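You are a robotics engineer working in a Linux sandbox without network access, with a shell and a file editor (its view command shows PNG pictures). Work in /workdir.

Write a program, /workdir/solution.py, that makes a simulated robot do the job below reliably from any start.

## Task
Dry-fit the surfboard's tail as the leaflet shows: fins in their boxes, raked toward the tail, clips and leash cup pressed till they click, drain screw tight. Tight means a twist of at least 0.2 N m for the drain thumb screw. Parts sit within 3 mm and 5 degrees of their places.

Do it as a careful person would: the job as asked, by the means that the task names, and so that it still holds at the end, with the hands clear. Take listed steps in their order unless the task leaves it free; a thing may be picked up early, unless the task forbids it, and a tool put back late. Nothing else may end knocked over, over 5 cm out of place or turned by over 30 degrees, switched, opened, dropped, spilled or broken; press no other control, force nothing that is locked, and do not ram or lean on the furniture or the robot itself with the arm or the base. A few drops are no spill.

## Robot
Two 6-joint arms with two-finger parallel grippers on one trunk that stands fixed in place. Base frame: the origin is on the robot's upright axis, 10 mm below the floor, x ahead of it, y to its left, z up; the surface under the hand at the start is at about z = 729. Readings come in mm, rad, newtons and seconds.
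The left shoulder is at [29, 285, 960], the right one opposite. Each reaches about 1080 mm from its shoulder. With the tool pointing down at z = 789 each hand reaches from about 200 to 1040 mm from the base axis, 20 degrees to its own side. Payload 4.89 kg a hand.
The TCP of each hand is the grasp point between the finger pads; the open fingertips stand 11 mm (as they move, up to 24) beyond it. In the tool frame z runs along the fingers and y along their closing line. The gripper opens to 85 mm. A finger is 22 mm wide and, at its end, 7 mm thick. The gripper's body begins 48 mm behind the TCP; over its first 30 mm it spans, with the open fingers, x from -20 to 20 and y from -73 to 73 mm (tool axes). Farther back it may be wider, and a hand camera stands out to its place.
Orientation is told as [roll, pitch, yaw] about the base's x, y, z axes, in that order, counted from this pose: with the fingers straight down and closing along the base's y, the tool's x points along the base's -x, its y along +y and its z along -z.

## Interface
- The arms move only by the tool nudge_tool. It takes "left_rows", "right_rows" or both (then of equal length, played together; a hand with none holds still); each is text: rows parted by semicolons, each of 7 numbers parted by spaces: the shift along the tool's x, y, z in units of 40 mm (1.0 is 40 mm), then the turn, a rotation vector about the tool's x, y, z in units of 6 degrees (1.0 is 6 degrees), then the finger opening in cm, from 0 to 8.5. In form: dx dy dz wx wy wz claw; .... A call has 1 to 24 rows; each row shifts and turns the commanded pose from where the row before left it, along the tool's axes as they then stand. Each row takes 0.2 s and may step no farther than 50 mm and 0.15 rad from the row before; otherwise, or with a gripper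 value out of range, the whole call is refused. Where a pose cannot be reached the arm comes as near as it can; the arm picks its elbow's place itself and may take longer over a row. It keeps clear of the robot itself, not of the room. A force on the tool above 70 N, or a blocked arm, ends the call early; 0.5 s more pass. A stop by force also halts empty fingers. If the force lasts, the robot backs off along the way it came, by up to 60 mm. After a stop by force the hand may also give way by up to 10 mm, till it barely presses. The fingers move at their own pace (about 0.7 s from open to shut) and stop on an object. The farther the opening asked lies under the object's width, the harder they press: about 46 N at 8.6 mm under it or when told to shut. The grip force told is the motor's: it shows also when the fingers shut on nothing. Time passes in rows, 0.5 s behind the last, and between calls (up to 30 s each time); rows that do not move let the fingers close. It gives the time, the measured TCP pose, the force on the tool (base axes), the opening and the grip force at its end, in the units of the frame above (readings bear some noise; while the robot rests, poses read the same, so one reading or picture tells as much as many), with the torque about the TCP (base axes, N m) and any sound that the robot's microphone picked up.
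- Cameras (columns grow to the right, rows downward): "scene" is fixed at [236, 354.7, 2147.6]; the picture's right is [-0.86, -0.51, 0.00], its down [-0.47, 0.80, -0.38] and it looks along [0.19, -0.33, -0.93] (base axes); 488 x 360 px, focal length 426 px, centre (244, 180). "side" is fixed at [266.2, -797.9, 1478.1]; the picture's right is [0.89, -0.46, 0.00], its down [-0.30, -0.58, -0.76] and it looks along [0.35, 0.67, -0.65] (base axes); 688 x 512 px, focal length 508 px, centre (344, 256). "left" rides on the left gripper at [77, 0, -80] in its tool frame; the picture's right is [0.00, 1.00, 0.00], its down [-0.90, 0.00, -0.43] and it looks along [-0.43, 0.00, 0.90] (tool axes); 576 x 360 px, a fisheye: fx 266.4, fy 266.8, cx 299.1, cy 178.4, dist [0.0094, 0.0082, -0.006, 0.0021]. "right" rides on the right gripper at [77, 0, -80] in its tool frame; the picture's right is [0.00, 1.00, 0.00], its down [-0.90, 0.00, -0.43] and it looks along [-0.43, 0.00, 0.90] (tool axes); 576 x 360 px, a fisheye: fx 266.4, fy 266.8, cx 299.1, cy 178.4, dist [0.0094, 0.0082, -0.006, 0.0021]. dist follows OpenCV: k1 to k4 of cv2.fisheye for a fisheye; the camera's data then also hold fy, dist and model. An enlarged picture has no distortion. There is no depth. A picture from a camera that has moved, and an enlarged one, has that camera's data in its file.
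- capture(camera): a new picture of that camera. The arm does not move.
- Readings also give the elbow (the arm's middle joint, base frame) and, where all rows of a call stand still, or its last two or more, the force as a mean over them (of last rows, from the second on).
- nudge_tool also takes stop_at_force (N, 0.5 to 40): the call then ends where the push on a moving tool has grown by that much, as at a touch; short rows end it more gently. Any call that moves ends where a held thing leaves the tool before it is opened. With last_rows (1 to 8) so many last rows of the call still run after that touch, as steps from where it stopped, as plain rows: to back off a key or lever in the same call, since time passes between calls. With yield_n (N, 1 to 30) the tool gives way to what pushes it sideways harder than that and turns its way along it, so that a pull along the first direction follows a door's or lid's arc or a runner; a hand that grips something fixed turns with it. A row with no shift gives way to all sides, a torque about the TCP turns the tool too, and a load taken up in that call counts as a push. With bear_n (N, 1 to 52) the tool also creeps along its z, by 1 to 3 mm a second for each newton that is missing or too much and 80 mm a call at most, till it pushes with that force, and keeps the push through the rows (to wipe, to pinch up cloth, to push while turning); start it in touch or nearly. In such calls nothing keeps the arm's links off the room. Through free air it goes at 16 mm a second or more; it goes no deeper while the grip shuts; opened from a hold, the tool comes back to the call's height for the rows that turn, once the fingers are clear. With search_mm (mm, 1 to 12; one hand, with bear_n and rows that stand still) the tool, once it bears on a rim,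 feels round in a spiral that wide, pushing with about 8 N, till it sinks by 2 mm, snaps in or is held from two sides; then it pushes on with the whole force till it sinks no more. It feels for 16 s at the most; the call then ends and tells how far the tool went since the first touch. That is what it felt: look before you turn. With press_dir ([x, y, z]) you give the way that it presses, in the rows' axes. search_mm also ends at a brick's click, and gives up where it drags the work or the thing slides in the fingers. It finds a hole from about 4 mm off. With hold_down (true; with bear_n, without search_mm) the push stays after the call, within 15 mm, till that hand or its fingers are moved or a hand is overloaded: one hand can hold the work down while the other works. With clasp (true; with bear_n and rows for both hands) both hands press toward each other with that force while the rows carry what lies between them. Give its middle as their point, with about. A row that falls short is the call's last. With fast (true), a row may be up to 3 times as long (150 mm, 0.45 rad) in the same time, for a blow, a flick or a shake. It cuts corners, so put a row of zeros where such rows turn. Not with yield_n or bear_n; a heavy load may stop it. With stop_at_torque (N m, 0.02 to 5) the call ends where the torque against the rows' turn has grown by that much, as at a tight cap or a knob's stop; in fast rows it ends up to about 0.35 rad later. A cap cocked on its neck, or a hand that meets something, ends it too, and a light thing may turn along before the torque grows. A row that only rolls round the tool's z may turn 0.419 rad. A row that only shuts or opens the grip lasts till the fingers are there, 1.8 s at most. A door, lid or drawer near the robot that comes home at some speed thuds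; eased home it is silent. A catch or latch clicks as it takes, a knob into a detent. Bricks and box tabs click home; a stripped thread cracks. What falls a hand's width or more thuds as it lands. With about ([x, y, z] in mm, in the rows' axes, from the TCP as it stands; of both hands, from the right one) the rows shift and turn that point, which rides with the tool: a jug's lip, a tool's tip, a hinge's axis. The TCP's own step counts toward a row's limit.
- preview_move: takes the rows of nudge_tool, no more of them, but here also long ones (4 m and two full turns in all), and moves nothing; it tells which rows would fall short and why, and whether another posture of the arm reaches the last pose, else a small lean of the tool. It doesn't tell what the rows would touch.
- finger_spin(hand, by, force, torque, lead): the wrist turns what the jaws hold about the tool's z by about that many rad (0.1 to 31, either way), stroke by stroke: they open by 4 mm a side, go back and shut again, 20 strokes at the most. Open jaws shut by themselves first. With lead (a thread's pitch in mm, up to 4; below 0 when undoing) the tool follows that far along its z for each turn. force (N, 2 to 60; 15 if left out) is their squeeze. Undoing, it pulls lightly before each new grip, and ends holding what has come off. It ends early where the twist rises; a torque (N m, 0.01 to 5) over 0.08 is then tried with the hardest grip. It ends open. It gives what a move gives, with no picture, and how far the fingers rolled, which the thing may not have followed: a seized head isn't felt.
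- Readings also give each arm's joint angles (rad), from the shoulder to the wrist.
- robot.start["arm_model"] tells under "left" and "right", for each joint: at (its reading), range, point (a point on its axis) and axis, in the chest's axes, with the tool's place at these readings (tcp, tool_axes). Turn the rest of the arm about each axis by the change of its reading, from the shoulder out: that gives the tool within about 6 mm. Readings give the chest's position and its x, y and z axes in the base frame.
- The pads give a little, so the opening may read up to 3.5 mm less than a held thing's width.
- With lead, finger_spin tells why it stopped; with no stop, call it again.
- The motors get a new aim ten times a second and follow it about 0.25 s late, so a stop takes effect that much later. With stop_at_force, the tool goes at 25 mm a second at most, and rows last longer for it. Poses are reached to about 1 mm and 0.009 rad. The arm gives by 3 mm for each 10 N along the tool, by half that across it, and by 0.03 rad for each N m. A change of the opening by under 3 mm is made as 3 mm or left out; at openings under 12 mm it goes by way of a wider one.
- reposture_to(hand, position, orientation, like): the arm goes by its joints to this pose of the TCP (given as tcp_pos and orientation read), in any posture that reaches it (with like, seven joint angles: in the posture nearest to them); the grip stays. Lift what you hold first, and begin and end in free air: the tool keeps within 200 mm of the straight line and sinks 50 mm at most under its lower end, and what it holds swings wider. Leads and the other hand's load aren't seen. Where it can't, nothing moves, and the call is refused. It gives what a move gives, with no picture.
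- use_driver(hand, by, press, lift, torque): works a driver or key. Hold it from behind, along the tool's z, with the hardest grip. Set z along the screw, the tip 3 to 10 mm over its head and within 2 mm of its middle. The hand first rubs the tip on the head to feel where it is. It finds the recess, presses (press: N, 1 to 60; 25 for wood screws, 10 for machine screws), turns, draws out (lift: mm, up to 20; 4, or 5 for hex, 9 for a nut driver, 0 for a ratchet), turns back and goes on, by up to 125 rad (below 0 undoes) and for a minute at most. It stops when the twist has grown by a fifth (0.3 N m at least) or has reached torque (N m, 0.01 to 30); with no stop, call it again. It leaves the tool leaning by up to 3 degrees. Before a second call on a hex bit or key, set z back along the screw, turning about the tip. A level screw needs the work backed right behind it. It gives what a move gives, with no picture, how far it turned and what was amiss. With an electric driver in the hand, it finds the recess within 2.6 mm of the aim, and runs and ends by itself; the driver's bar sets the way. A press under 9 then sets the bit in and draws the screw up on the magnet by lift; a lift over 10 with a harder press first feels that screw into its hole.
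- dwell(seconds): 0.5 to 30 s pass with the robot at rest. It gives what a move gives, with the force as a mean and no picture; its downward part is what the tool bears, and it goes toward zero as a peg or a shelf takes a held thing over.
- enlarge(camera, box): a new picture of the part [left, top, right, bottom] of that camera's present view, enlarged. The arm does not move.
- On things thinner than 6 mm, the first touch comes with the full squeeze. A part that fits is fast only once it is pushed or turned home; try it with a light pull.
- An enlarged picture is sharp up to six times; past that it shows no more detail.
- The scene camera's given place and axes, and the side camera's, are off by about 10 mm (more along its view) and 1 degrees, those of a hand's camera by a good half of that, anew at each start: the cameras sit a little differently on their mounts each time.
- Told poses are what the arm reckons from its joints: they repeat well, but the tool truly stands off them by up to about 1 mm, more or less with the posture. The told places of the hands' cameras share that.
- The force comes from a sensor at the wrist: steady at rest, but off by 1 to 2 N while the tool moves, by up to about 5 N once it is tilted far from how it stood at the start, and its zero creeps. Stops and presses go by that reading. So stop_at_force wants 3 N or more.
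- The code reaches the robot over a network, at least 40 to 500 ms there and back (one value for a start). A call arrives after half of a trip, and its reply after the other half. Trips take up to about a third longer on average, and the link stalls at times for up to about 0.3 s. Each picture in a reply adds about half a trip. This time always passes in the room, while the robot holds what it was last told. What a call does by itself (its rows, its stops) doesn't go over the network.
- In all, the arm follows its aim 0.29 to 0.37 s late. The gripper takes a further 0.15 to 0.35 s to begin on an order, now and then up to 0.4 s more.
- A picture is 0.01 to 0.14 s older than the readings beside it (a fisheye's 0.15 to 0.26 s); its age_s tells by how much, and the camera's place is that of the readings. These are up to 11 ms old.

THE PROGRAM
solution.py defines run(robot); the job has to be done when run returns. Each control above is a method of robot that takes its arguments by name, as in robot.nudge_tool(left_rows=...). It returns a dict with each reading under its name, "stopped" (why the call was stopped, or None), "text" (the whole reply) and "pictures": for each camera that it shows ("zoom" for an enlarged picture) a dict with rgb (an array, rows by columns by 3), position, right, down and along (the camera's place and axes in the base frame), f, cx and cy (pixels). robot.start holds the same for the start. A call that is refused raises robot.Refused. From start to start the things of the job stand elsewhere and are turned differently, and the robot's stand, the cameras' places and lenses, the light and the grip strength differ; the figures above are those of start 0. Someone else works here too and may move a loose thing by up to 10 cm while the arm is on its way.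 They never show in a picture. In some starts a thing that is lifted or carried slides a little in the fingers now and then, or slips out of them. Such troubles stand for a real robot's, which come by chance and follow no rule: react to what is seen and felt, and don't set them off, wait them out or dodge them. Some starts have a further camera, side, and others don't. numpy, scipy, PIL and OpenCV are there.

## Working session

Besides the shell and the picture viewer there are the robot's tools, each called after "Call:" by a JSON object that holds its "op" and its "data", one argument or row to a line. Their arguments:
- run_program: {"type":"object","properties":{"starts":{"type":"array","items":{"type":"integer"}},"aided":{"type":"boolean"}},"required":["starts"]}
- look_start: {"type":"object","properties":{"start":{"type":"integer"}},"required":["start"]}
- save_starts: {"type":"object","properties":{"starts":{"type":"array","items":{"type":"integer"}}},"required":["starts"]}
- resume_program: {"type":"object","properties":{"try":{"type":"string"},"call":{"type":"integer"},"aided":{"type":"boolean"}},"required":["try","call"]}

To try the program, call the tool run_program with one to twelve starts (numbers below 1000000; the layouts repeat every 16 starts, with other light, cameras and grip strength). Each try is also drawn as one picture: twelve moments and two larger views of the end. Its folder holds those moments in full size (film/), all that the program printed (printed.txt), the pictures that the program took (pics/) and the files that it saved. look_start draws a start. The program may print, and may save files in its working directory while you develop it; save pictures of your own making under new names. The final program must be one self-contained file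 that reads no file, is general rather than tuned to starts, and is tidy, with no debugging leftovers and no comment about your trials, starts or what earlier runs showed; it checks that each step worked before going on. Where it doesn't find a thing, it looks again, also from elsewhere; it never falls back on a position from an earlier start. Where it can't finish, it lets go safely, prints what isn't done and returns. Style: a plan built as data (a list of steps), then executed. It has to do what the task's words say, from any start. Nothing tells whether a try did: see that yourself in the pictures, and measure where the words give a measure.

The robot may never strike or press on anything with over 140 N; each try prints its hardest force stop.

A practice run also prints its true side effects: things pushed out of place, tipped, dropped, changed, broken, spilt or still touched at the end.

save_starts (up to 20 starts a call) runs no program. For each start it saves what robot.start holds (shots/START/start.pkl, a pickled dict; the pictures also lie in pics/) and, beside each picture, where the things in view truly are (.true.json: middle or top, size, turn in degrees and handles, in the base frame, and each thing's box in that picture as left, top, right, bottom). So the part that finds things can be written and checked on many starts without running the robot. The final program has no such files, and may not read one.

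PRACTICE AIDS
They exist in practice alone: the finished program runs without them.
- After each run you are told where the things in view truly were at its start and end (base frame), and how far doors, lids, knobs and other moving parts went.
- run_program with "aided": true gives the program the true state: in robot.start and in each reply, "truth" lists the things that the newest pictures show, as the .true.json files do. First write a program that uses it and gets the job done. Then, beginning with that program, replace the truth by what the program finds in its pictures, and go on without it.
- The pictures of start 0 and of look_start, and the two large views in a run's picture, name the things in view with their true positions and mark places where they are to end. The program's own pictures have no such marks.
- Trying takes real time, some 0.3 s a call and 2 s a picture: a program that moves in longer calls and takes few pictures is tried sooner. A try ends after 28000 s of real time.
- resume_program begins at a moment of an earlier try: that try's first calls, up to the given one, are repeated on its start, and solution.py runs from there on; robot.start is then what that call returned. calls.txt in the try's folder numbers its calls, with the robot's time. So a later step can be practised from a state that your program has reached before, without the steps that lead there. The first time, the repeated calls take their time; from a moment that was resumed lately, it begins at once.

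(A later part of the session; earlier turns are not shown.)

View /workdir/v/m.png

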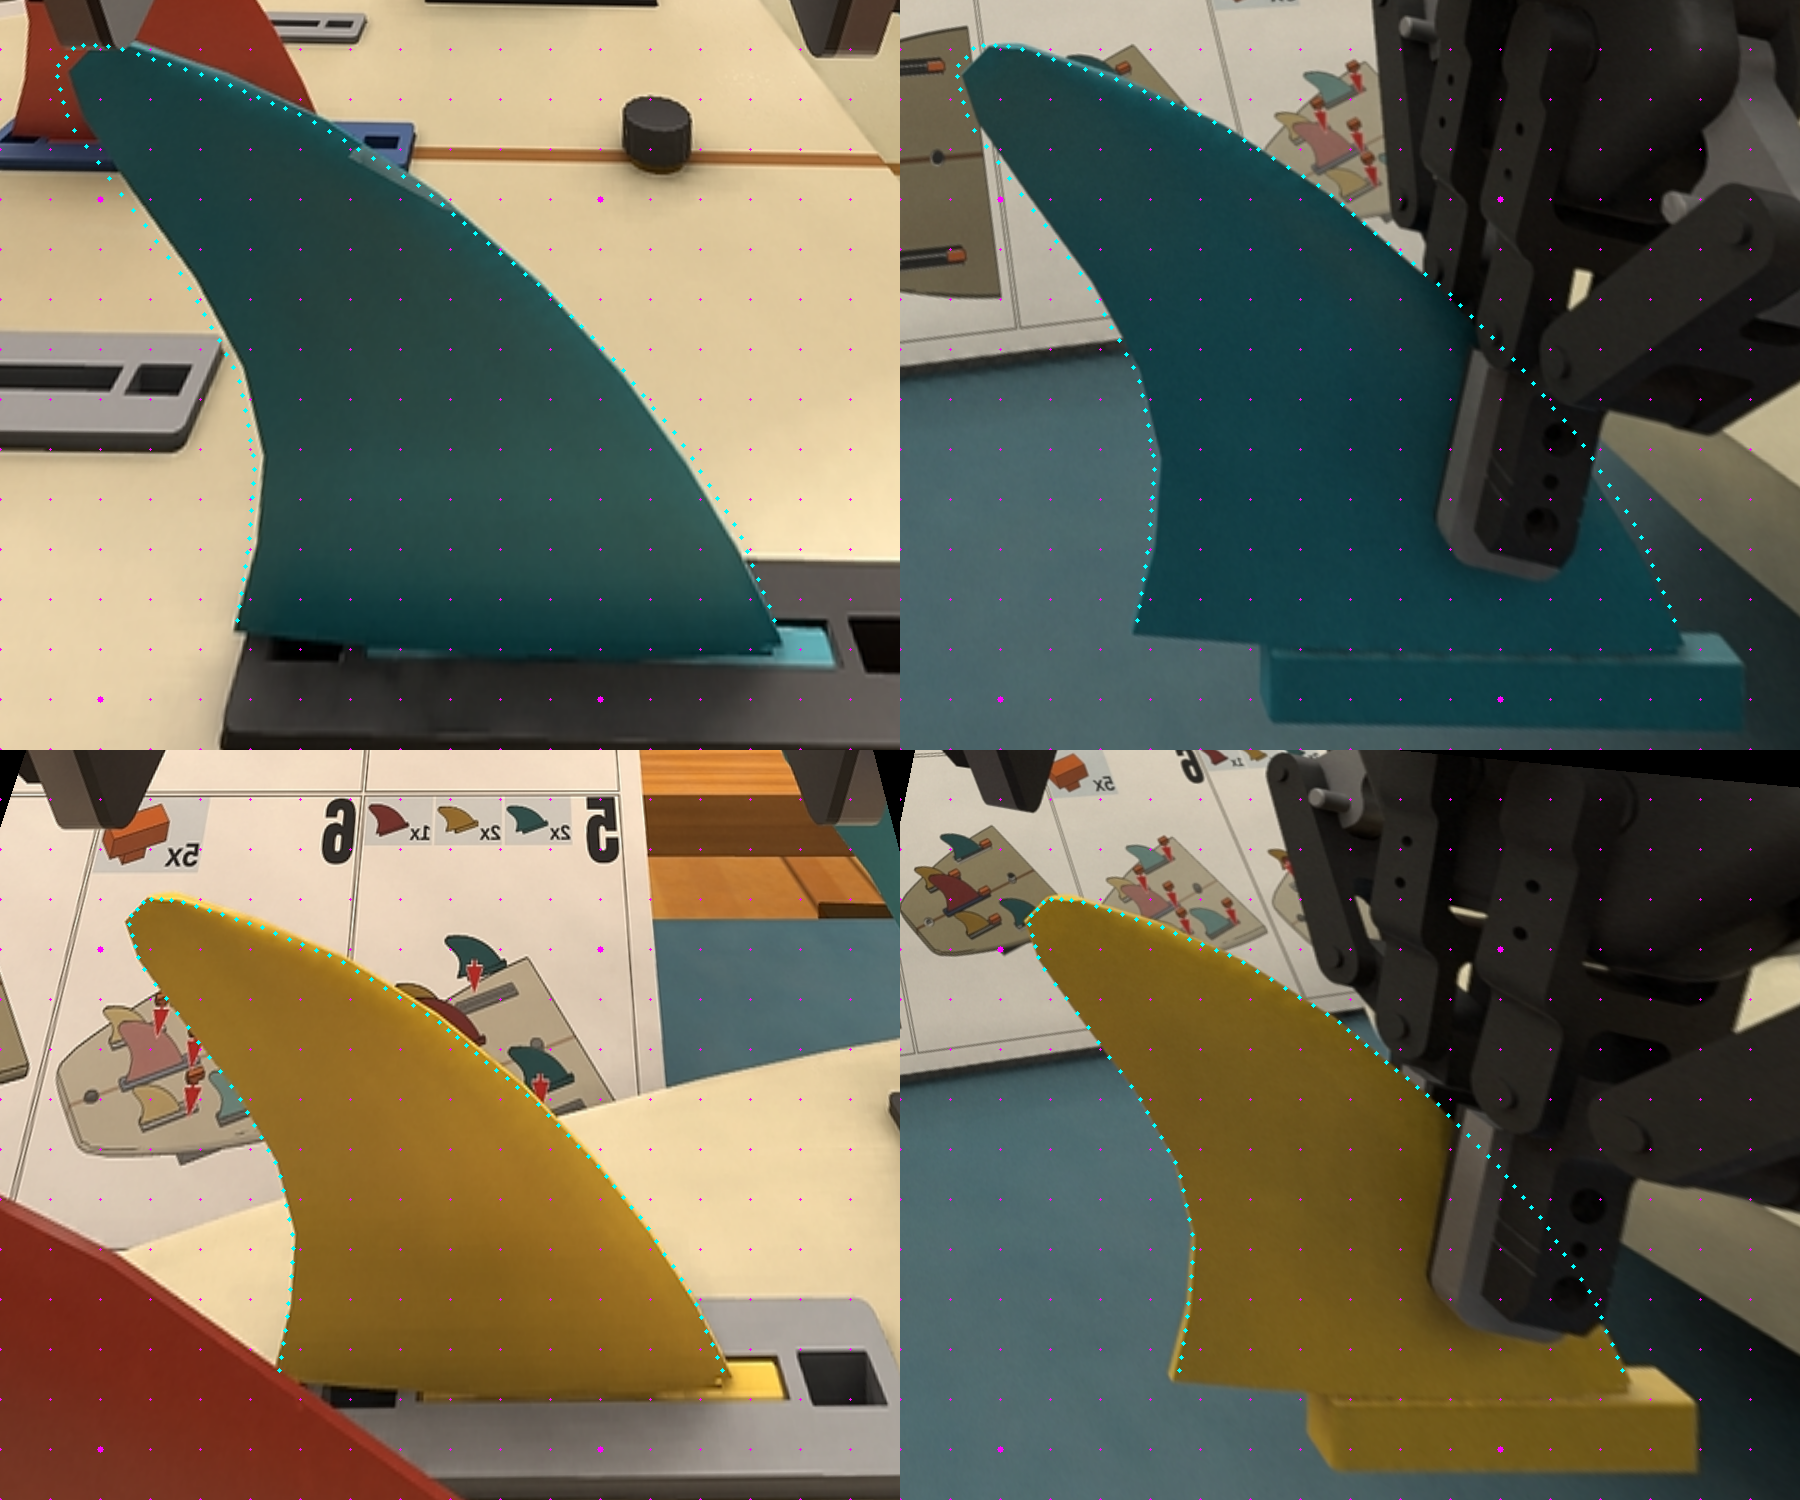

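```bash
cd /workdir && ls && wc -l src/*.py && cat src/a_geom.py src/b_vision.py
```

```text
__pycache__
an1.py
ba0.py
ba1.py
bak
base0.py
base1.py
common.py
dev.py
dims.py
ed.py
exp.py
harness.py
mk.sh
mont.py
off1.py
old
pics
runs
shots
show.py
solution.py
src
start0
sv.pkl
t_board.py
t_plan.py
t_rack.py
t_spot.py
t_stock.py
t_x.py
v
vis0.py
  127 src/a_geom.py
  190 src/b_vision.py
  255 src/c_kit.py
  201 src/d_arm.py
  105 src/e_bench.py
  473 src/f_job.py
 1351 total
"""Dry-fit a five-fin surfboard tail with a two-armed robot.

Lengths are in mm, angles in rad, forces in N.  A pose is a 4 x 4 matrix.
"""
import copy
import itertools
from dataclasses import dataclass, field

import cv2
import numpy as np
from scipy.ndimage import gaussian_filter1d
from scipy.optimize import least_squares
from scipy.spatial.transform import Rotation

HANDS = ("left", "right")
OTHER = {"left": "right", "right": "left"}
SIDE = {"left": 1.0, "right": -1.0}
UP = np.array([0.0, 0.0, 1.0])


class Setback(Exception):
    """An action did not have the effect that was expected of it."""


# ---------------------------------------------------------------- geometry

def pose(place=(0, 0, 0), turn=(0, 0, 0)):
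    T = np.eye(4)
    T[:3, :3] = cv2.Rodrigues(np.array(turn, float))[0]
    T[:3, 3] = place
    return T


def shift(x=0.0, y=0.0, z=0.0):
    T = np.eye(4)
    T[:3, 3] = x, y, z
    return T


def upright(place, yaw):
    return pose(place, (0, 0, yaw))


def inv(T):
    out = np.eye(4)
    out[:3, :3] = T[:3, :3].T
    out[:3, 3] = -T[:3, :3].T @ T[:3, 3]
    return out


def apply(T, points):
    return np.asarray(points, float) @ T[:3, :3].T + T[:3, 3]


def turn_of(T):
    return Rotation.from_matrix(T[:3, :3]).as_rotvec()


def yaw_of(T):
    return np.arctan2(T[1, 0], T[0, 0])


def tilt_of(T):
    return np.arccos(np.clip(T[2, 2], -1, 1))


def wrap(angle, period=2 * np.pi):
    return (angle + period / 2) % period - period / 2


def unit(v):
    return v / (np.linalg.norm(v, axis=-1, keepdims=True) + 1e-12)


def gap(A, B):
    """Distance and angle between two poses."""
    return np.linalg.norm(A[:3, 3] - B[:3, 3]), np.linalg.norm(turn_of(inv(A) @ B))


def swing(a, b):
    """Rotation vector of the shortest turn that takes direction a to direction b."""
    axis = np.cross(a, b)
    return unit(axis) * np.arctan2(np.linalg.norm(axis), np.dot(a, b))


def lattice(low, high, step):
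    """Points, at most step apart, that fill a block."""
    lines = [np.linspace(a, b, int(np.ceil((b - a) / step)) + 1) for a, b in zip(low, high)]
    return np.stack(np.meshgrid(*lines), -1).reshape(-1, 3)


def distances(points, blocks):
    """For each block (low corner, high corner) how far the nearest point lies outside it."""
    beyond = np.maximum(blocks[:, None, 0] - points, points - blocks[:, None, 1])
    return (np.linalg.norm(np.maximum(beyond, 0), axis=2) + np.minimum(beyond.max(2), 0)).min(1, initial=1e3)


def corners(blocks):
    return np.array([corner for block in blocks for corner in itertools.product(*np.transpose(block))])


DOWN = np.diag([-1.0, 1.0, -1.0, 1.0])


def tool(place, yaw=0.0, pitch=0.0, roll=0.0):
    """Tool pose: fingers down, pitched about the closing line, rolled, and turned by yaw."""
    return upright(place, yaw) @ pose(turn=(roll, 0, 0)) @ pose(turn=(0, pitch, 0)) @ DOWN


def split(T):
    """A tool pose as six numbers (place, lean, yaw) that can be blended without winding up the wrist."""
    lean = swing(-UP, T[:3, 2])
    return np.r_[T[:3, 3], lean[:2], yaw_of(pose(turn=-lean) @ T @ DOWN)]


def join(v):
    return pose(v[:3], (v[3], v[4], 0)) @ upright((0, 0, 0), v[5]) @ DOWN


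def between(A, B, step, turn=0.13):
    """Tool poses from A (left out) to B, at most step and turn apart."""
    a, b = split(A), split(B)
    d = b - a
    n = int(max(1, np.ceil(np.linalg.norm(d[:3]) / step),
                np.ceil((np.linalg.norm(d[3:5]) + abs(d[5])) / turn)))
    return [join(a + d * k / n) for k in range(1, n + 1)]


# ------------------------------------------------------------------ vision
# A set of edges is an array with one row per sample: point (3), tangent (3),
# outward direction (3) and sign (+1 brighter outward, -1 darker outward, 0 either).

def segment(a, b, outward, sign=0, step=None):
    a, b = np.array(a, float), np.array(b, float)
    length = np.linalg.norm(b - a)
    count = max(1, int(length / step if step else length ** 0.65))
    points = a + (b - a) * ((np.arange(count) + 0.5) / count)[:, None]
    return np.c_[points, np.tile(np.r_[unit(b - a), outward, sign], (count, 1))]


def rectangle(length, width, sign=0, at=(0, 0, 0), corner=1.0):
    x, y = length / 2, width / 2
    sides = [segment((corner - x, s * y, 0), (x - corner, s * y, 0), (0, s, 0), sign) for s in (1, -1)]
    sides += [segment((s * x, corner - y, 0), (s * x, y - corner, 0), (s, 0, 0), sign, width / 9) for s in (1, -1)]
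    return moved(shift(*at), np.vstack(sides))


def circle(diameter, sign=0, at=(0, 0, 0), count=40):
    angle = (np.arange(count) + 0.5) * 2 * np.pi / count
    outward = np.c_[np.cos(angle), np.sin(angle), np.zeros(count)]
    return np.c_[outward * diameter / 2 + at, np.cross(UP, outward), outward, np.full(count, sign)]


def moved(T, edges):
    R = T[:3, :3].T
    return np.c_[apply(T, edges[:, :3]), edges[:, 3:6] @ R, edges[:, 6:9] @ R, edges[:, 9]]


def blocked(origin, points, blocks):
    """Which points are hidden from origin by one of the blocks (pose, low corner, high corner)."""
    hidden = np.zeros(len(points), bool)
    for T, low, high in blocks:
        start = apply(inv(T), origin)
        way = apply(inv(T), points) - start + 1e-9
        a, b = (low - start) / way, (high - start) / way
        enter, leave = np.minimum(a, b).max(1), np.maximum(a, b).min(1)
        hidden |= (enter < leave) & (enter < 1) & (leave > 0)
    return hidden


class Shot:
    """A picture with its camera, and with the blocks and points (screen) that may be in the way."""

    def __init__(self, picture, mount, blocks=(), screen=()):
        self.image = picture["rgb"].astype(np.float32)
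        self.size = np.array(self.image.shape[1::-1])
        axes = Rotation.from_matrix(np.stack([picture[k] for k in ("right", "down", "along")], 1))
        self.told = pose(picture["position"], axes.as_rotvec())
        self.eye = self.told @ mount
        self.focal = np.array([picture["f"], picture.get("fy", picture["f"])])
        self.centre = np.array([picture["cx"], picture["cy"]]) - 0.5
        self.fisheye = picture["dist"] if picture.get("model") == "fisheye" else None
        self.blocks, self.screen = list(blocks), np.reshape(screen, (-1, 3))

    def lens(self, points):
        """Pixels of points that are given in the camera's frame."""
        xy, z = points[..., :2], points[..., 2:]
        if self.fisheye is None:
            return self.centre + self.focal * xy / np.maximum(z, 1e-3)
        radius = np.linalg.norm(xy, axis=-1, keepdims=True) + 1e-9
        angle = np.arctan2(radius, z)
        bent = angle * np.polyval(np.r_[self.fisheye[::-1], 1], angle ** 2)
        return self.centre + self.focal * xy * bent / radius

    def pixels(self, points):
        return self.lens(apply(inv(self.eye), points))

    def within(self, pixels, border=2):
        return np.all((pixels > border) & (pixels < self.size - 1 - border), -1)

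    def shows(self, points):
        eye = self.eye[:3, 3]
        screen = self.screen[self.screen[:, 2] > points[:, 2].min(initial=np.inf) + 6]
        screen = screen[self.within(self.pixels(screen), -40)]
        beside = ((screen - eye) ** 2).sum(1) - (unit(points - eye) @ (screen - eye).T) ** 2
        hidden = ((beside < 6.5 ** 2) & (screen[:, 2] > points[:, 2:] + 6)).any(1)
        return self.within(self.pixels(points), 5) & ~hidden & ~blocked(eye, points, self.blocks)

    def sample(self, pixels):
        return cv2.remap(self.image, pixels.astype(np.float32), None, cv2.INTER_LINEAR,
                         borderMode=cv2.BORDER_REPLICATE)

    def colours(self, points):
        return self.sample(self.pixels(points)[None])[0]

    def tinted(self, hue):
        """The same view in grey, the brighter the more a thing leans toward that hue."""
        shot = copy.copy(self)
        weights = 80 * np.cos(np.radians(hue - np.array([0, 120, 240], np.float32)))
        shot.image = np.dstack([np.clip(100 + np.log(self.image + 20) @ weights, 0, None)] * 3)
        return shot

    def plan_view(self, centre, radius, step):
        """The level plane through centre as seen from above: picture, its points, and where it is valid."""
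        line = np.arange(-radius, radius + step / 2, step)
        x, y = np.meshgrid(line, line)
        points = np.stack([x, y, 0 * x], -1) + centre
        pixels = self.pixels(points)
        return self.sample(pixels), points, self.within(pixels)

    def trace(self, edges, reach):
        """Look across each edge (camera's frame) for the picture's own edge, up to reach mm away.

        Returns which were found, their pixels, their normals and the pixels per mm.
        """
        at = self.lens(edges[:, :3])
        along = unit(self.lens(edges[:, :3] + 0.3 * edges[:, 3:6]) - at)
        across = along[:, ::-1] * (1, -1)
        outward = self.lens(edges[:, :3] + 0.3 * edges[:, 6:9]) - at
        across *= np.where((across * outward).sum(1) < 0, -1, 1)[:, None]
        zoom = self.focal[0] / np.maximum(edges[:, 2], 1.0)
        typical = np.median(zoom)
        blur, span = max(0.8, 0.14 * typical), max(2.0, reach * typical)
        offsets = np.arange(-int(2 * span + 6 * blur), int(2 * span + 6 * blur) + 1) / 2
        line = at[:, None] + offsets[None, :, None] * across[:, None]
        strips = np.linspace(-1, 1, 5) * max(1.5, 0.6 * typical)
        profile = np.mean([self.sample(line + s * along[:, None]) for s in strips], 0)
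        slope = gaussian_filter1d(profile, 2 * blur, axis=1, order=1) * 5 * blur
        sign = edges[:, 9:]
        strength = np.where(sign == 0, np.sqrt((slope ** 2).mean(2)), sign * slope.mean(2))
        before, here, after = strength[:, :-2], strength[:, 1:-1], strength[:, 2:]
        peak = (here > before) & (here >= after) & (here > 4.0) & (abs(offsets[1:-1]) <= span)
        best = np.argmax(peak * here * np.exp(-(offsets[1:-1] / span) ** 2), 1)
        pick = np.arange(len(edges)), best
        curve = np.minimum(before[pick] - 2 * here[pick] + after[pick], -1e-6)
        found = peak[pick] & self.within(at)
        offset = np.where(found, offsets[best + 1] + 0.25 * (before[pick] - after[pick]) / curve, 0)
        return found, at + offset[:, None] * across, across, zoom


def refine(shot, edges, guess, spread, reaches=(3.0, 1.5, 0.8)):
    """Move a pose till its edges lie on those of the picture.

    spread tells how far off the guess may be, along and about its own axes.
    Returns the pose and the share of the visible edges that agree with it, in their worse half.
    """
    edges = edges[shot.shows(apply(guess, edges[:, :3]))]
    if len(edges) < 8:
        return guess, 0.0
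    seen, spread, x = inv(shot.eye) @ guess, np.array(spread, float), np.zeros(6)
    for reach in reaches:
        found, at, across, zoom = shot.trace(moved(seen @ pose(x[:3], x[3:]), edges), reach)

        def misses(v):
            points = apply(seen @ pose(v[:3], v[3:]), edges[:, :3])
            return (((shot.lens(points) - at) * across).sum(1) / zoom)[found]

        slope = np.stack([misses(x + 1e-3 * d) - misses(x - 1e-3 * d) for d in np.diag(spread)], 1) / 2e-3
        for softness in (0.6, 0.4, 0.25, 0.2, 0.2):
            miss = misses(x)
            tolerance = np.maximum(softness * reach, 0.4 / zoom[found])
            weighted = slope.T * (800.0 / len(edges) / (1 + (miss / tolerance) ** 2))
            x = x - spread * np.linalg.solve(weighted @ slope + np.eye(6), weighted @ miss + x / spread)
    agree = found.copy()
    agree[found] = abs(misses(x)) < np.maximum(0.5, 1.3 / zoom[found])
    lengthwise = np.argsort(edges[:, np.ptp(edges[:, :3], axis=0).argmax()])
    return guess @ pose(x[:3], x[3:]), min(half.mean() for half in np.array_split(agree[lengthwise], 2))


def detect(shot, edges, centre, radius, yaws, count, step):
    """The likeliest upright poses, near centre and at its height, of a flat pattern of edges."""
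    half = int(np.linalg.norm(edges[:, :2], axis=1).max() / step) + 2
    image, points, valid = shot.plan_view(centre, radius + half * step, step / 2)
    image, points, valid = cv2.GaussianBlur(image, (0, 0), 1.6)[::2, ::2], points[::2, ::2], valid[::2, ::2]
    gy, gx = (g * valid[..., None] for g in np.gradient(np.log(image + 20), axis=(0, 1)))
    power = (gx ** 2 + gy ** 2).mean(2) + 0.025 ** 2
    fields = np.dstack([gx.mean(2) / np.sqrt(power), gy.mean(2) / np.sqrt(power),
                        (gx ** 2 - gy ** 2).mean(2) / power, 2 * (gx * gy).mean(2) / power]).astype(np.float32)
    scores = []
    for yaw in yaws:
        turned = moved(upright((0, 0, 0), yaw), edges)
        column, row = np.round(turned[:, :2] / step).astype(int).T + half
        nx, ny, sign = turned[:, 6], turned[:, 7], turned[:, 9]
        template = np.zeros((2 * half + 1, 2 * half + 1, 4), np.float32)
        np.add.at(template, (row, column),
                  np.c_[sign * nx, sign * ny, (sign == 0) * (nx ** 2 - ny ** 2), (sign == 0) * 2 * nx * ny])
        scores.append(cv2.matchTemplate(fields, template / len(edges), cv2.TM_CCORR))
    score, which = np.max(scores, 0), np.argmax(scores, 0)
    found = []
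    for _ in range(count):
        row, column = np.unravel_index(score.argmax(), score.shape)
        if score[row, column] < 0.25:
            break
        found.append(upright(points[row + half, column + half], yaws[which[row, column]]))
        cv2.circle(score, (int(column), int(row)), 11, -1.0, -1)
    return found
```

```bash
cd /workdir && cat src/c_kit.py
```

```text
# ----------------------------------------------------------------- the kit
# Shapes at the kit's nominal size; its true scale is measured.  The board's frame lies
# in its top at the middle pocket, with x toward the nose.

POCKETS = {                     # name: x, y, length
    "front left": (140, 165, 136), "front right": (140, -165, 136),
    "rear left": (-15, 110, 116), "rear right": (-15, -110, 116),
    "middle": (0, 0, 166),
}
HOLES = {"drain": (180, 0, 22), "leash": (-145, 0, 28)}     # name: x, y, diameter
HOSTS = ("short box", "medium box", "long box", "collar", "cup")       # these go into the board itself
BOARD_HEIGHT = 80.0
BOARD_OUTLINE = np.array([(-190, 92), (-178, 113), (-140, 136), (-60, 169), (0, 189), (100, 212), (400, 250)])
TABS = {"small fin": 69, "large fin": 89, "keel": 119}
RACK_SLOTS = {104: "small fin", 52: "small fin", 0: "large fin", -52: "large fin", -104: "keel"}
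RAIL_FEET = {"screw": 7.5, "clip": 9.5}     # how high above the table these stand in their rail
STOCK = {"short box": 2, "medium box": 2, "long box": 1, "collar": 1, "cup": 1, "screw": 1,
         "small fin": 2, "large fin": 2, "keel": 1, "clip": 5, "rack": 1}
LEVEL = (3, 3, 0.5, 0.005, 0.005, 0.2)      # how unsure the pose of a thing on a level surface is
SOCKET = 12.2                   # from a box's end to the middle of its clip socket
FIN_PROFILE = np.array([        # in chords behind the blade's front, and in blade heights
    (0, 0), (.071, .165), (.181, .323), (.294, .451), (.43, .58), (.569, .685), (.65, .75), (.87, .875),
    (1.05, .945), (1.226, .996), (1.295, 1), (1.335, .957), (1.31, .867), (1.093, .593), (.998, .435),
    (.965, .283), (.977, .14), (1, 0)])


class Solid:
    """An upright block, or without a width a cylinder, with rounded edges."""

    def __init__(self, length, width, low, high, rounding, chamfer=0):
        half = np.array([length, width or length]) / 2
        self.low, self.high, self.rounding = np.r_[-half, low], np.r_[half, high], rounding
        self.round = not width
        corners = circle(2, count=32)[:, :2] if self.round else np.array([(1, -1), (1, 1), (-1, 1), (-1, -1)])
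        self.core = corners * (half - rounding)
        if chamfer:
            self.core = np.hstack([self.core + chamfer * unit(np.roll(self.core, way, 0) - self.core)
                                   for way in (1, -1)]).reshape(-1, 2)

    def silhouette(self, eye, step=None):
        r, ends = self.rounding, np.roll(self.core, -1, 0)
        normals = np.cross(np.c_[unit(ends - self.core), 0 * ends[:, 0]], UP)
        front = ((eye[:2] - self.core) * normals[:, :2]).sum(1) > r
        levels = {-1: self.low[2] + r, 1: self.high[2] - r}
        lines = [(np.r_[a, z], np.r_[b, z], normal + way * UP)
                 for way, z in levels.items() for a, b, normal, seen in zip(self.core, ends, normals, front)
                 if seen != ((eye[2] - z) * way > r)]
        lines += [(np.r_[a, levels[-1]], np.r_[a, levels[1]], normals[i] + normals[i - 1])
                  for i, a in enumerate(self.core) if front[i] != front[i - 1]]
        edges = np.vstack([segment(*line, 0, step) for line in lines])
        normal = unit(np.cross(edges[:, 3:6], edges[:, :3] - eye))
        edges[:, 6:9] = normal * np.sign((normal * edges[:, 6:9]).sum(1, keepdims=True))
        edges[:, :3] += r * edges[:, 6:9]
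        return edges

    def points(self):
        points = lattice(self.low, self.high, max(4.0, min(self.high[:2]) / 10))
        points = points[((points == self.low) | (points == self.high)).any(1)]
        if self.round:
            radius = np.linalg.norm(points[:, :2], axis=1, keepdims=True)
            points[:, :2] *= self.high[0] / np.maximum(radius, self.high[0])
        return points


@dataclass(eq=False)
class Kind:
    """A sort of part.  Its frame lies in the middle of its foot, with z up and x along it."""
    name: str
    solids: list
    depth: float                    # how far it goes into its seat
    hue: tuple = None               # middle and half width in degrees, least saturation
    marks: np.ndarray = field(default_factory=lambda: np.zeros((0, 10)))
    blade: np.ndarray = None        # a fin's outline

    def __post_init__(self):
        self.points = np.vstack([solid.points() for solid in self.solids])
        if self.blade is not None:
            outline = self.blade[:, ::2].astype(np.float32)
            inner = [p for p in lattice(self.blade.min(0), self.blade.max(0), 5.0)
                     if cv2.pointPolygonTest(outline, (p[0], p[2]), False) > 0]
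            self.points = np.vstack([self.points, inner, self.rim()[:, :3]])
        self.body = self.solids[-1]
        self.low, self.high = self.points.min(0), self.points.max(0)
        self.middle = (self.low + self.high) / 2

    def rim(self):
        return np.vstack([segment(a, b, np.cross((0, 1, 0), unit(b - a))) for a, b in zip(self.blade, self.blade[1:])])

    def edges(self, eye):
        """The edges that show from eye, which is given in the part's frame."""
        edges = [solid.silhouette(eye) for solid in self.solids]
        if self.blade is not None:
            tab = self.body.silhouette(eye, 1.2)
            toe = tab[tab[:, 0] > self.blade[0, 0] - 4]
            if abs(unit(eye - self.middle)[1]) < 0.3:
                return toe
            return np.vstack([toe[::3], tab[tab[:, 2] < self.depth - 1][::4], self.rim()])
        if unit(eye - self.body.high[2] * UP)[2] > 0.3:
            edges.append(self.marks)
        edges = np.vstack(edges)
        own = [(np.eye(4), self.body.low + 0.2, self.body.high)] if len(self.solids) > 1 else []
        return edges[~(blocked(eye, edges[:, :3], own) & (edges[:, 2] < self.body.low[2]))]

    def coloured(self, colours):
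        """Which of the colours could be this part's."""
        if self.hue is None:
            return np.ones(colours.shape[:-1], bool)
        hsv = cv2.cvtColor(colours.reshape(1, -1, 3) / 255, cv2.COLOR_RGB2HSV).reshape(colours.shape)
        return (abs(wrap(hsv[..., 0] - self.hue[0], 360)) < self.hue[1]) & (hsv[..., 1] > self.hue[2])

    def colour_share(self, shot, T):
        """How much of the part, if it is at T, has the right colour in the picture."""
        points = apply(T, self.points + 0.2 * (self.points.mean(0) - self.points))
        if self.blade is None:
            points = points[points[:, 2] > points[:, 2].max() - 3]
        points = points[shot.shows(points)]
        return self.coloured(shot.colours(points)).mean() if len(points) else 0.0

    def measure(self, shot, T, about, spread, reaches=(3.0, 1.5, 0.8), sign=0, sunk=-1.0):
        """The part's pose improved from a picture, moving along and about the axes of the frame about."""
        edges = self.edges(apply(inv(T), shot.eye[:3, 3]))
        edges = moved(inv(about) @ T, edges[edges[:, 2] > sunk])
        edges[:, 9] += sign
        fitted, share = refine(shot, edges, about, spread, reaches)
        T = fitted @ inv(about) @ T
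        if self.name == "rack":     # the fins hide much of its outline, but not the ends of its slots
            share = refine(shot, self.marks, T, spread, (2, 1))[1]
        return T, share

    def spot(self, shot, centre, radius, count=1, face=(0, 0, 0)):
        """Poses and scores of such parts that rest, turned by face, on the level surface through centre."""
        rest = pose(turn=face) @ shift(*-self.middle)
        rest[2, 3] -= apply(rest, self.points)[:, 2].min()
        pattern = moved(rest, self.edges(apply(inv(rest), 400 * UP)))
        height, size = pattern[:, 2].mean(), np.linalg.norm(pattern[:, :2], axis=1).max()
        step = max(1.25, size / 50)
        sign, view = (-1, shot.tinted(self.hue[0])) if self.hue and not len(self.marks) else (0, shot)
        pattern[:, 9] += sign
        places = detect(view, pattern, centre + height * UP, radius, np.arange(0, np.pi, 3 * step / size), count, step)
        if np.any(face) or self.name == "rack":
            places += [place @ pose(turn=np.pi * UP) for place in places]
        found = []
        for place in places:
            T, share = self.measure(view, place @ shift(z=-height) @ rest, place, LEVEL, (2.4 * step, 1.2 * step, 1), sign)
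            if self.colour_share(shot, T) > 0.4:
                found.append((T, share * shot.shows(apply(T, self.points[::7])).mean()))
        return found


def make_kit(scale):
    def solid(*sizes):
        return Solid(*np.multiply(sizes, scale))

    def marks(*edges):
        return np.vstack(edges) * np.r_[[scale] * 3, [1] * 7]

    def box(name, length, hue=None):
        sockets = [rectangle(14.1, 9.15, 1, (end * (length / 2 - SOCKET), 0, 24)) for end in (1, -1)]
        return Kind(name, [solid(length, 30, 0, 24, 0.6, 1.4)], 20 * scale, hue,
                    marks(rectangle(length - 46, 7.7, 1, (0, 0, 24)), *sockets))

    def fin(name, chord, height, hue):
        (u, v), tab = FIN_PROFILE.T, TABS[name]
        blade = np.c_[tab / 2 - 10.4 - chord * u, 0 * u, 14 + height * v] * scale
        return Kind(name, [solid(tab, 7, 0, 14, 0.4)], 14 * scale, hue, blade=blade)

    bar = [segment((-7, y, 20.5), (7, y, 20.5), (0, np.sign(y), 0), -1, 1.5) for y in (0.9, -0.9)]
    slots = [rectangle(TABS[name] + 2, 8.6, 1, (0, y, 28)) for y, name in RACK_SLOTS.items()]
    kinds = [
        Kind("rack", [solid(150, 248, 0, 28, 1.5)], 0, (30, 22, 0.2),
             marks(*(slot[slot[:, 0] > slot[:, 0].max() - 12] for slot in slots))),
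        box("short box", 116), box("medium box", 136), box("long box", 166, (220, 30, 0.15)),
        fin("small fin", 86, 92, (48, 15, 0.45)), fin("large fin", 104, 112, (178, 35, 0.35)),
        fin("keel", 124, 150, (3, 18, 0.4)),
        Kind("collar", [solid(22, 0, 0, 24, 1.4)], 20 * scale, (48, 20, 0.3),
             marks(circle(20, -1, (0, 0, 24)), circle(12.6, 1, (0, 0, 24)))),
        Kind("cup", [solid(28, 0, 0, 24, 1.4)], 20 * scale, None,
             marks(circle(22.6, 1, (0, 0, 24)), *bar)),
        Kind("screw", [solid(9.6, 0, 0, 12, 0.8), solid(26.6, 0, 12, 26, 1.0)], 12 * scale),
        Kind("clip", [solid(13.2, 8.2, 0, 10, 0.5), solid(34, 16, 10, 24.3, 1.8)], 10 * scale, (25, 15, 0.5)),
    ]
    return {kind.name: kind for kind in kinds}


def board_edges(scale):
    edges = [rectangle(length * scale + 0.85, 30 * scale + 0.85, 1, (x * scale, y * scale, 0), 3.5)
             for x, y, length in POCKETS.values()]
    edges += [circle(diameter * scale + 0.55, 1, (x * scale, y * scale, 0)) for x, y, diameter in HOLES.values()]
    return np.vstack(edges)


def find_board(shot, centre):
    """The board's pose at nominal scale, from the pattern of its dark pockets; None if it is not seen."""
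    step = 2.0
    image, points, valid = shot.plan_view(centre, 560, step)
    grey = cv2.GaussianBlur(image[..., 0], (0, 0), 0.8)
    around = cv2.morphologyEx(grey, cv2.MORPH_CLOSE, cv2.getStructuringElement(cv2.MORPH_ELLIPSE, (27, 27)))
    dark = cv2.morphologyEx(((grey < 0.72 * around) & valid).astype(np.uint8), cv2.MORPH_OPEN, np.ones((6, 6)))
    spots = []
    for contour in cv2.findContours(dark, cv2.RETR_LIST, cv2.CHAIN_APPROX_NONE)[0]:
        (column, row), sides, _ = cv2.minAreaRect(contour)
        if 12 < min(sides) * step < 45 and cv2.contourArea(contour) > 0.65 * np.prod(sides):
            spots.append((complex(*points[0, 0, :2]) + step * complex(column, row), max(sides) * step))
    if len(spots) < 4:
        return None
    places, lengths = map(np.array, zip(*spots))
    marks = np.array([*POCKETS.values(), *HOLES.values()], float)
    pattern = marks[:, 0] + 1j * marks[:, 1]
    best, board = 3.0, None
    for (i, j), (a, b) in itertools.product(itertools.combinations(range(len(POCKETS)), 2),
                                            itertools.permutations(places[lengths > 70], 2)):
        factor = (a - b) / (pattern[i] - pattern[j])
        if not 0.7 < abs(factor) < 1.4:
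            continue
        origin = a - factor * pattern[i]
        miss = abs((origin + factor * pattern)[:, None] - places) + abs(abs(factor) * marks[:, 2:] - lengths) / 2
        score = np.exp(-(miss.min(1) / 16) ** 2).sum()
        if score > best:
            eye = shot.eye[:3, 3]
            place = eye + ((origin.real, origin.imag, centre[2]) - eye) / abs(factor)
            best, board = score, upright(place, np.angle(factor))
    return board



def sight_board(shot, board, scale):
    """The pose that a board of nominal size would have in this picture, and how well it fits."""
    eye = shot.eye[:3, 3]
    expected = upright(eye + (board[:3, 3] - eye) / scale, yaw_of(board))
    guesses = [T for T in (expected, find_board(shot, expected[:3, 3])) if T is not None]
    fits = [refine(shot, board_edges(1.0), T, (10, 10, 10, 0.03, 0.03, 0.03), (12, 6, 3, 1.5, 1)) for T in guesses]
    return max(fits, key=lambda fit: fit[1])


def solve_mount(sights, board, scale, spread):
    """The camera's true seat on its hand, the board's pose and the scale that explain all the sights.

    spread tells how far off the given board pose (6) and scale (1) may be.
    """
    marks = board_edges(1.0)[::4, :3]
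    views = [(shot, marks[shot.shows(apply(seen, marks))], seen) for shot, seen in sights]
    spread = np.r_[[6.0] * 3, [0.012] * 3, spread]

    def unpack(x):
        x = x * spread
        return pose(x[:3], x[3:6]), board @ pose(x[6:9], x[9:12]), scale + x[12]

    def misses(x):
        mount, T, size = unpack(x)
        pixels = [shot.lens(apply(inv(shot.told @ mount) @ T, size * points)) - shot.pixels(apply(seen, points))
                  for shot, points, seen in views]
        return np.concatenate([x] + [4 * miss.ravel() / np.sqrt(len(miss)) for miss in pixels])

    return unpack(least_squares(misses, np.zeros(13)).x)
```

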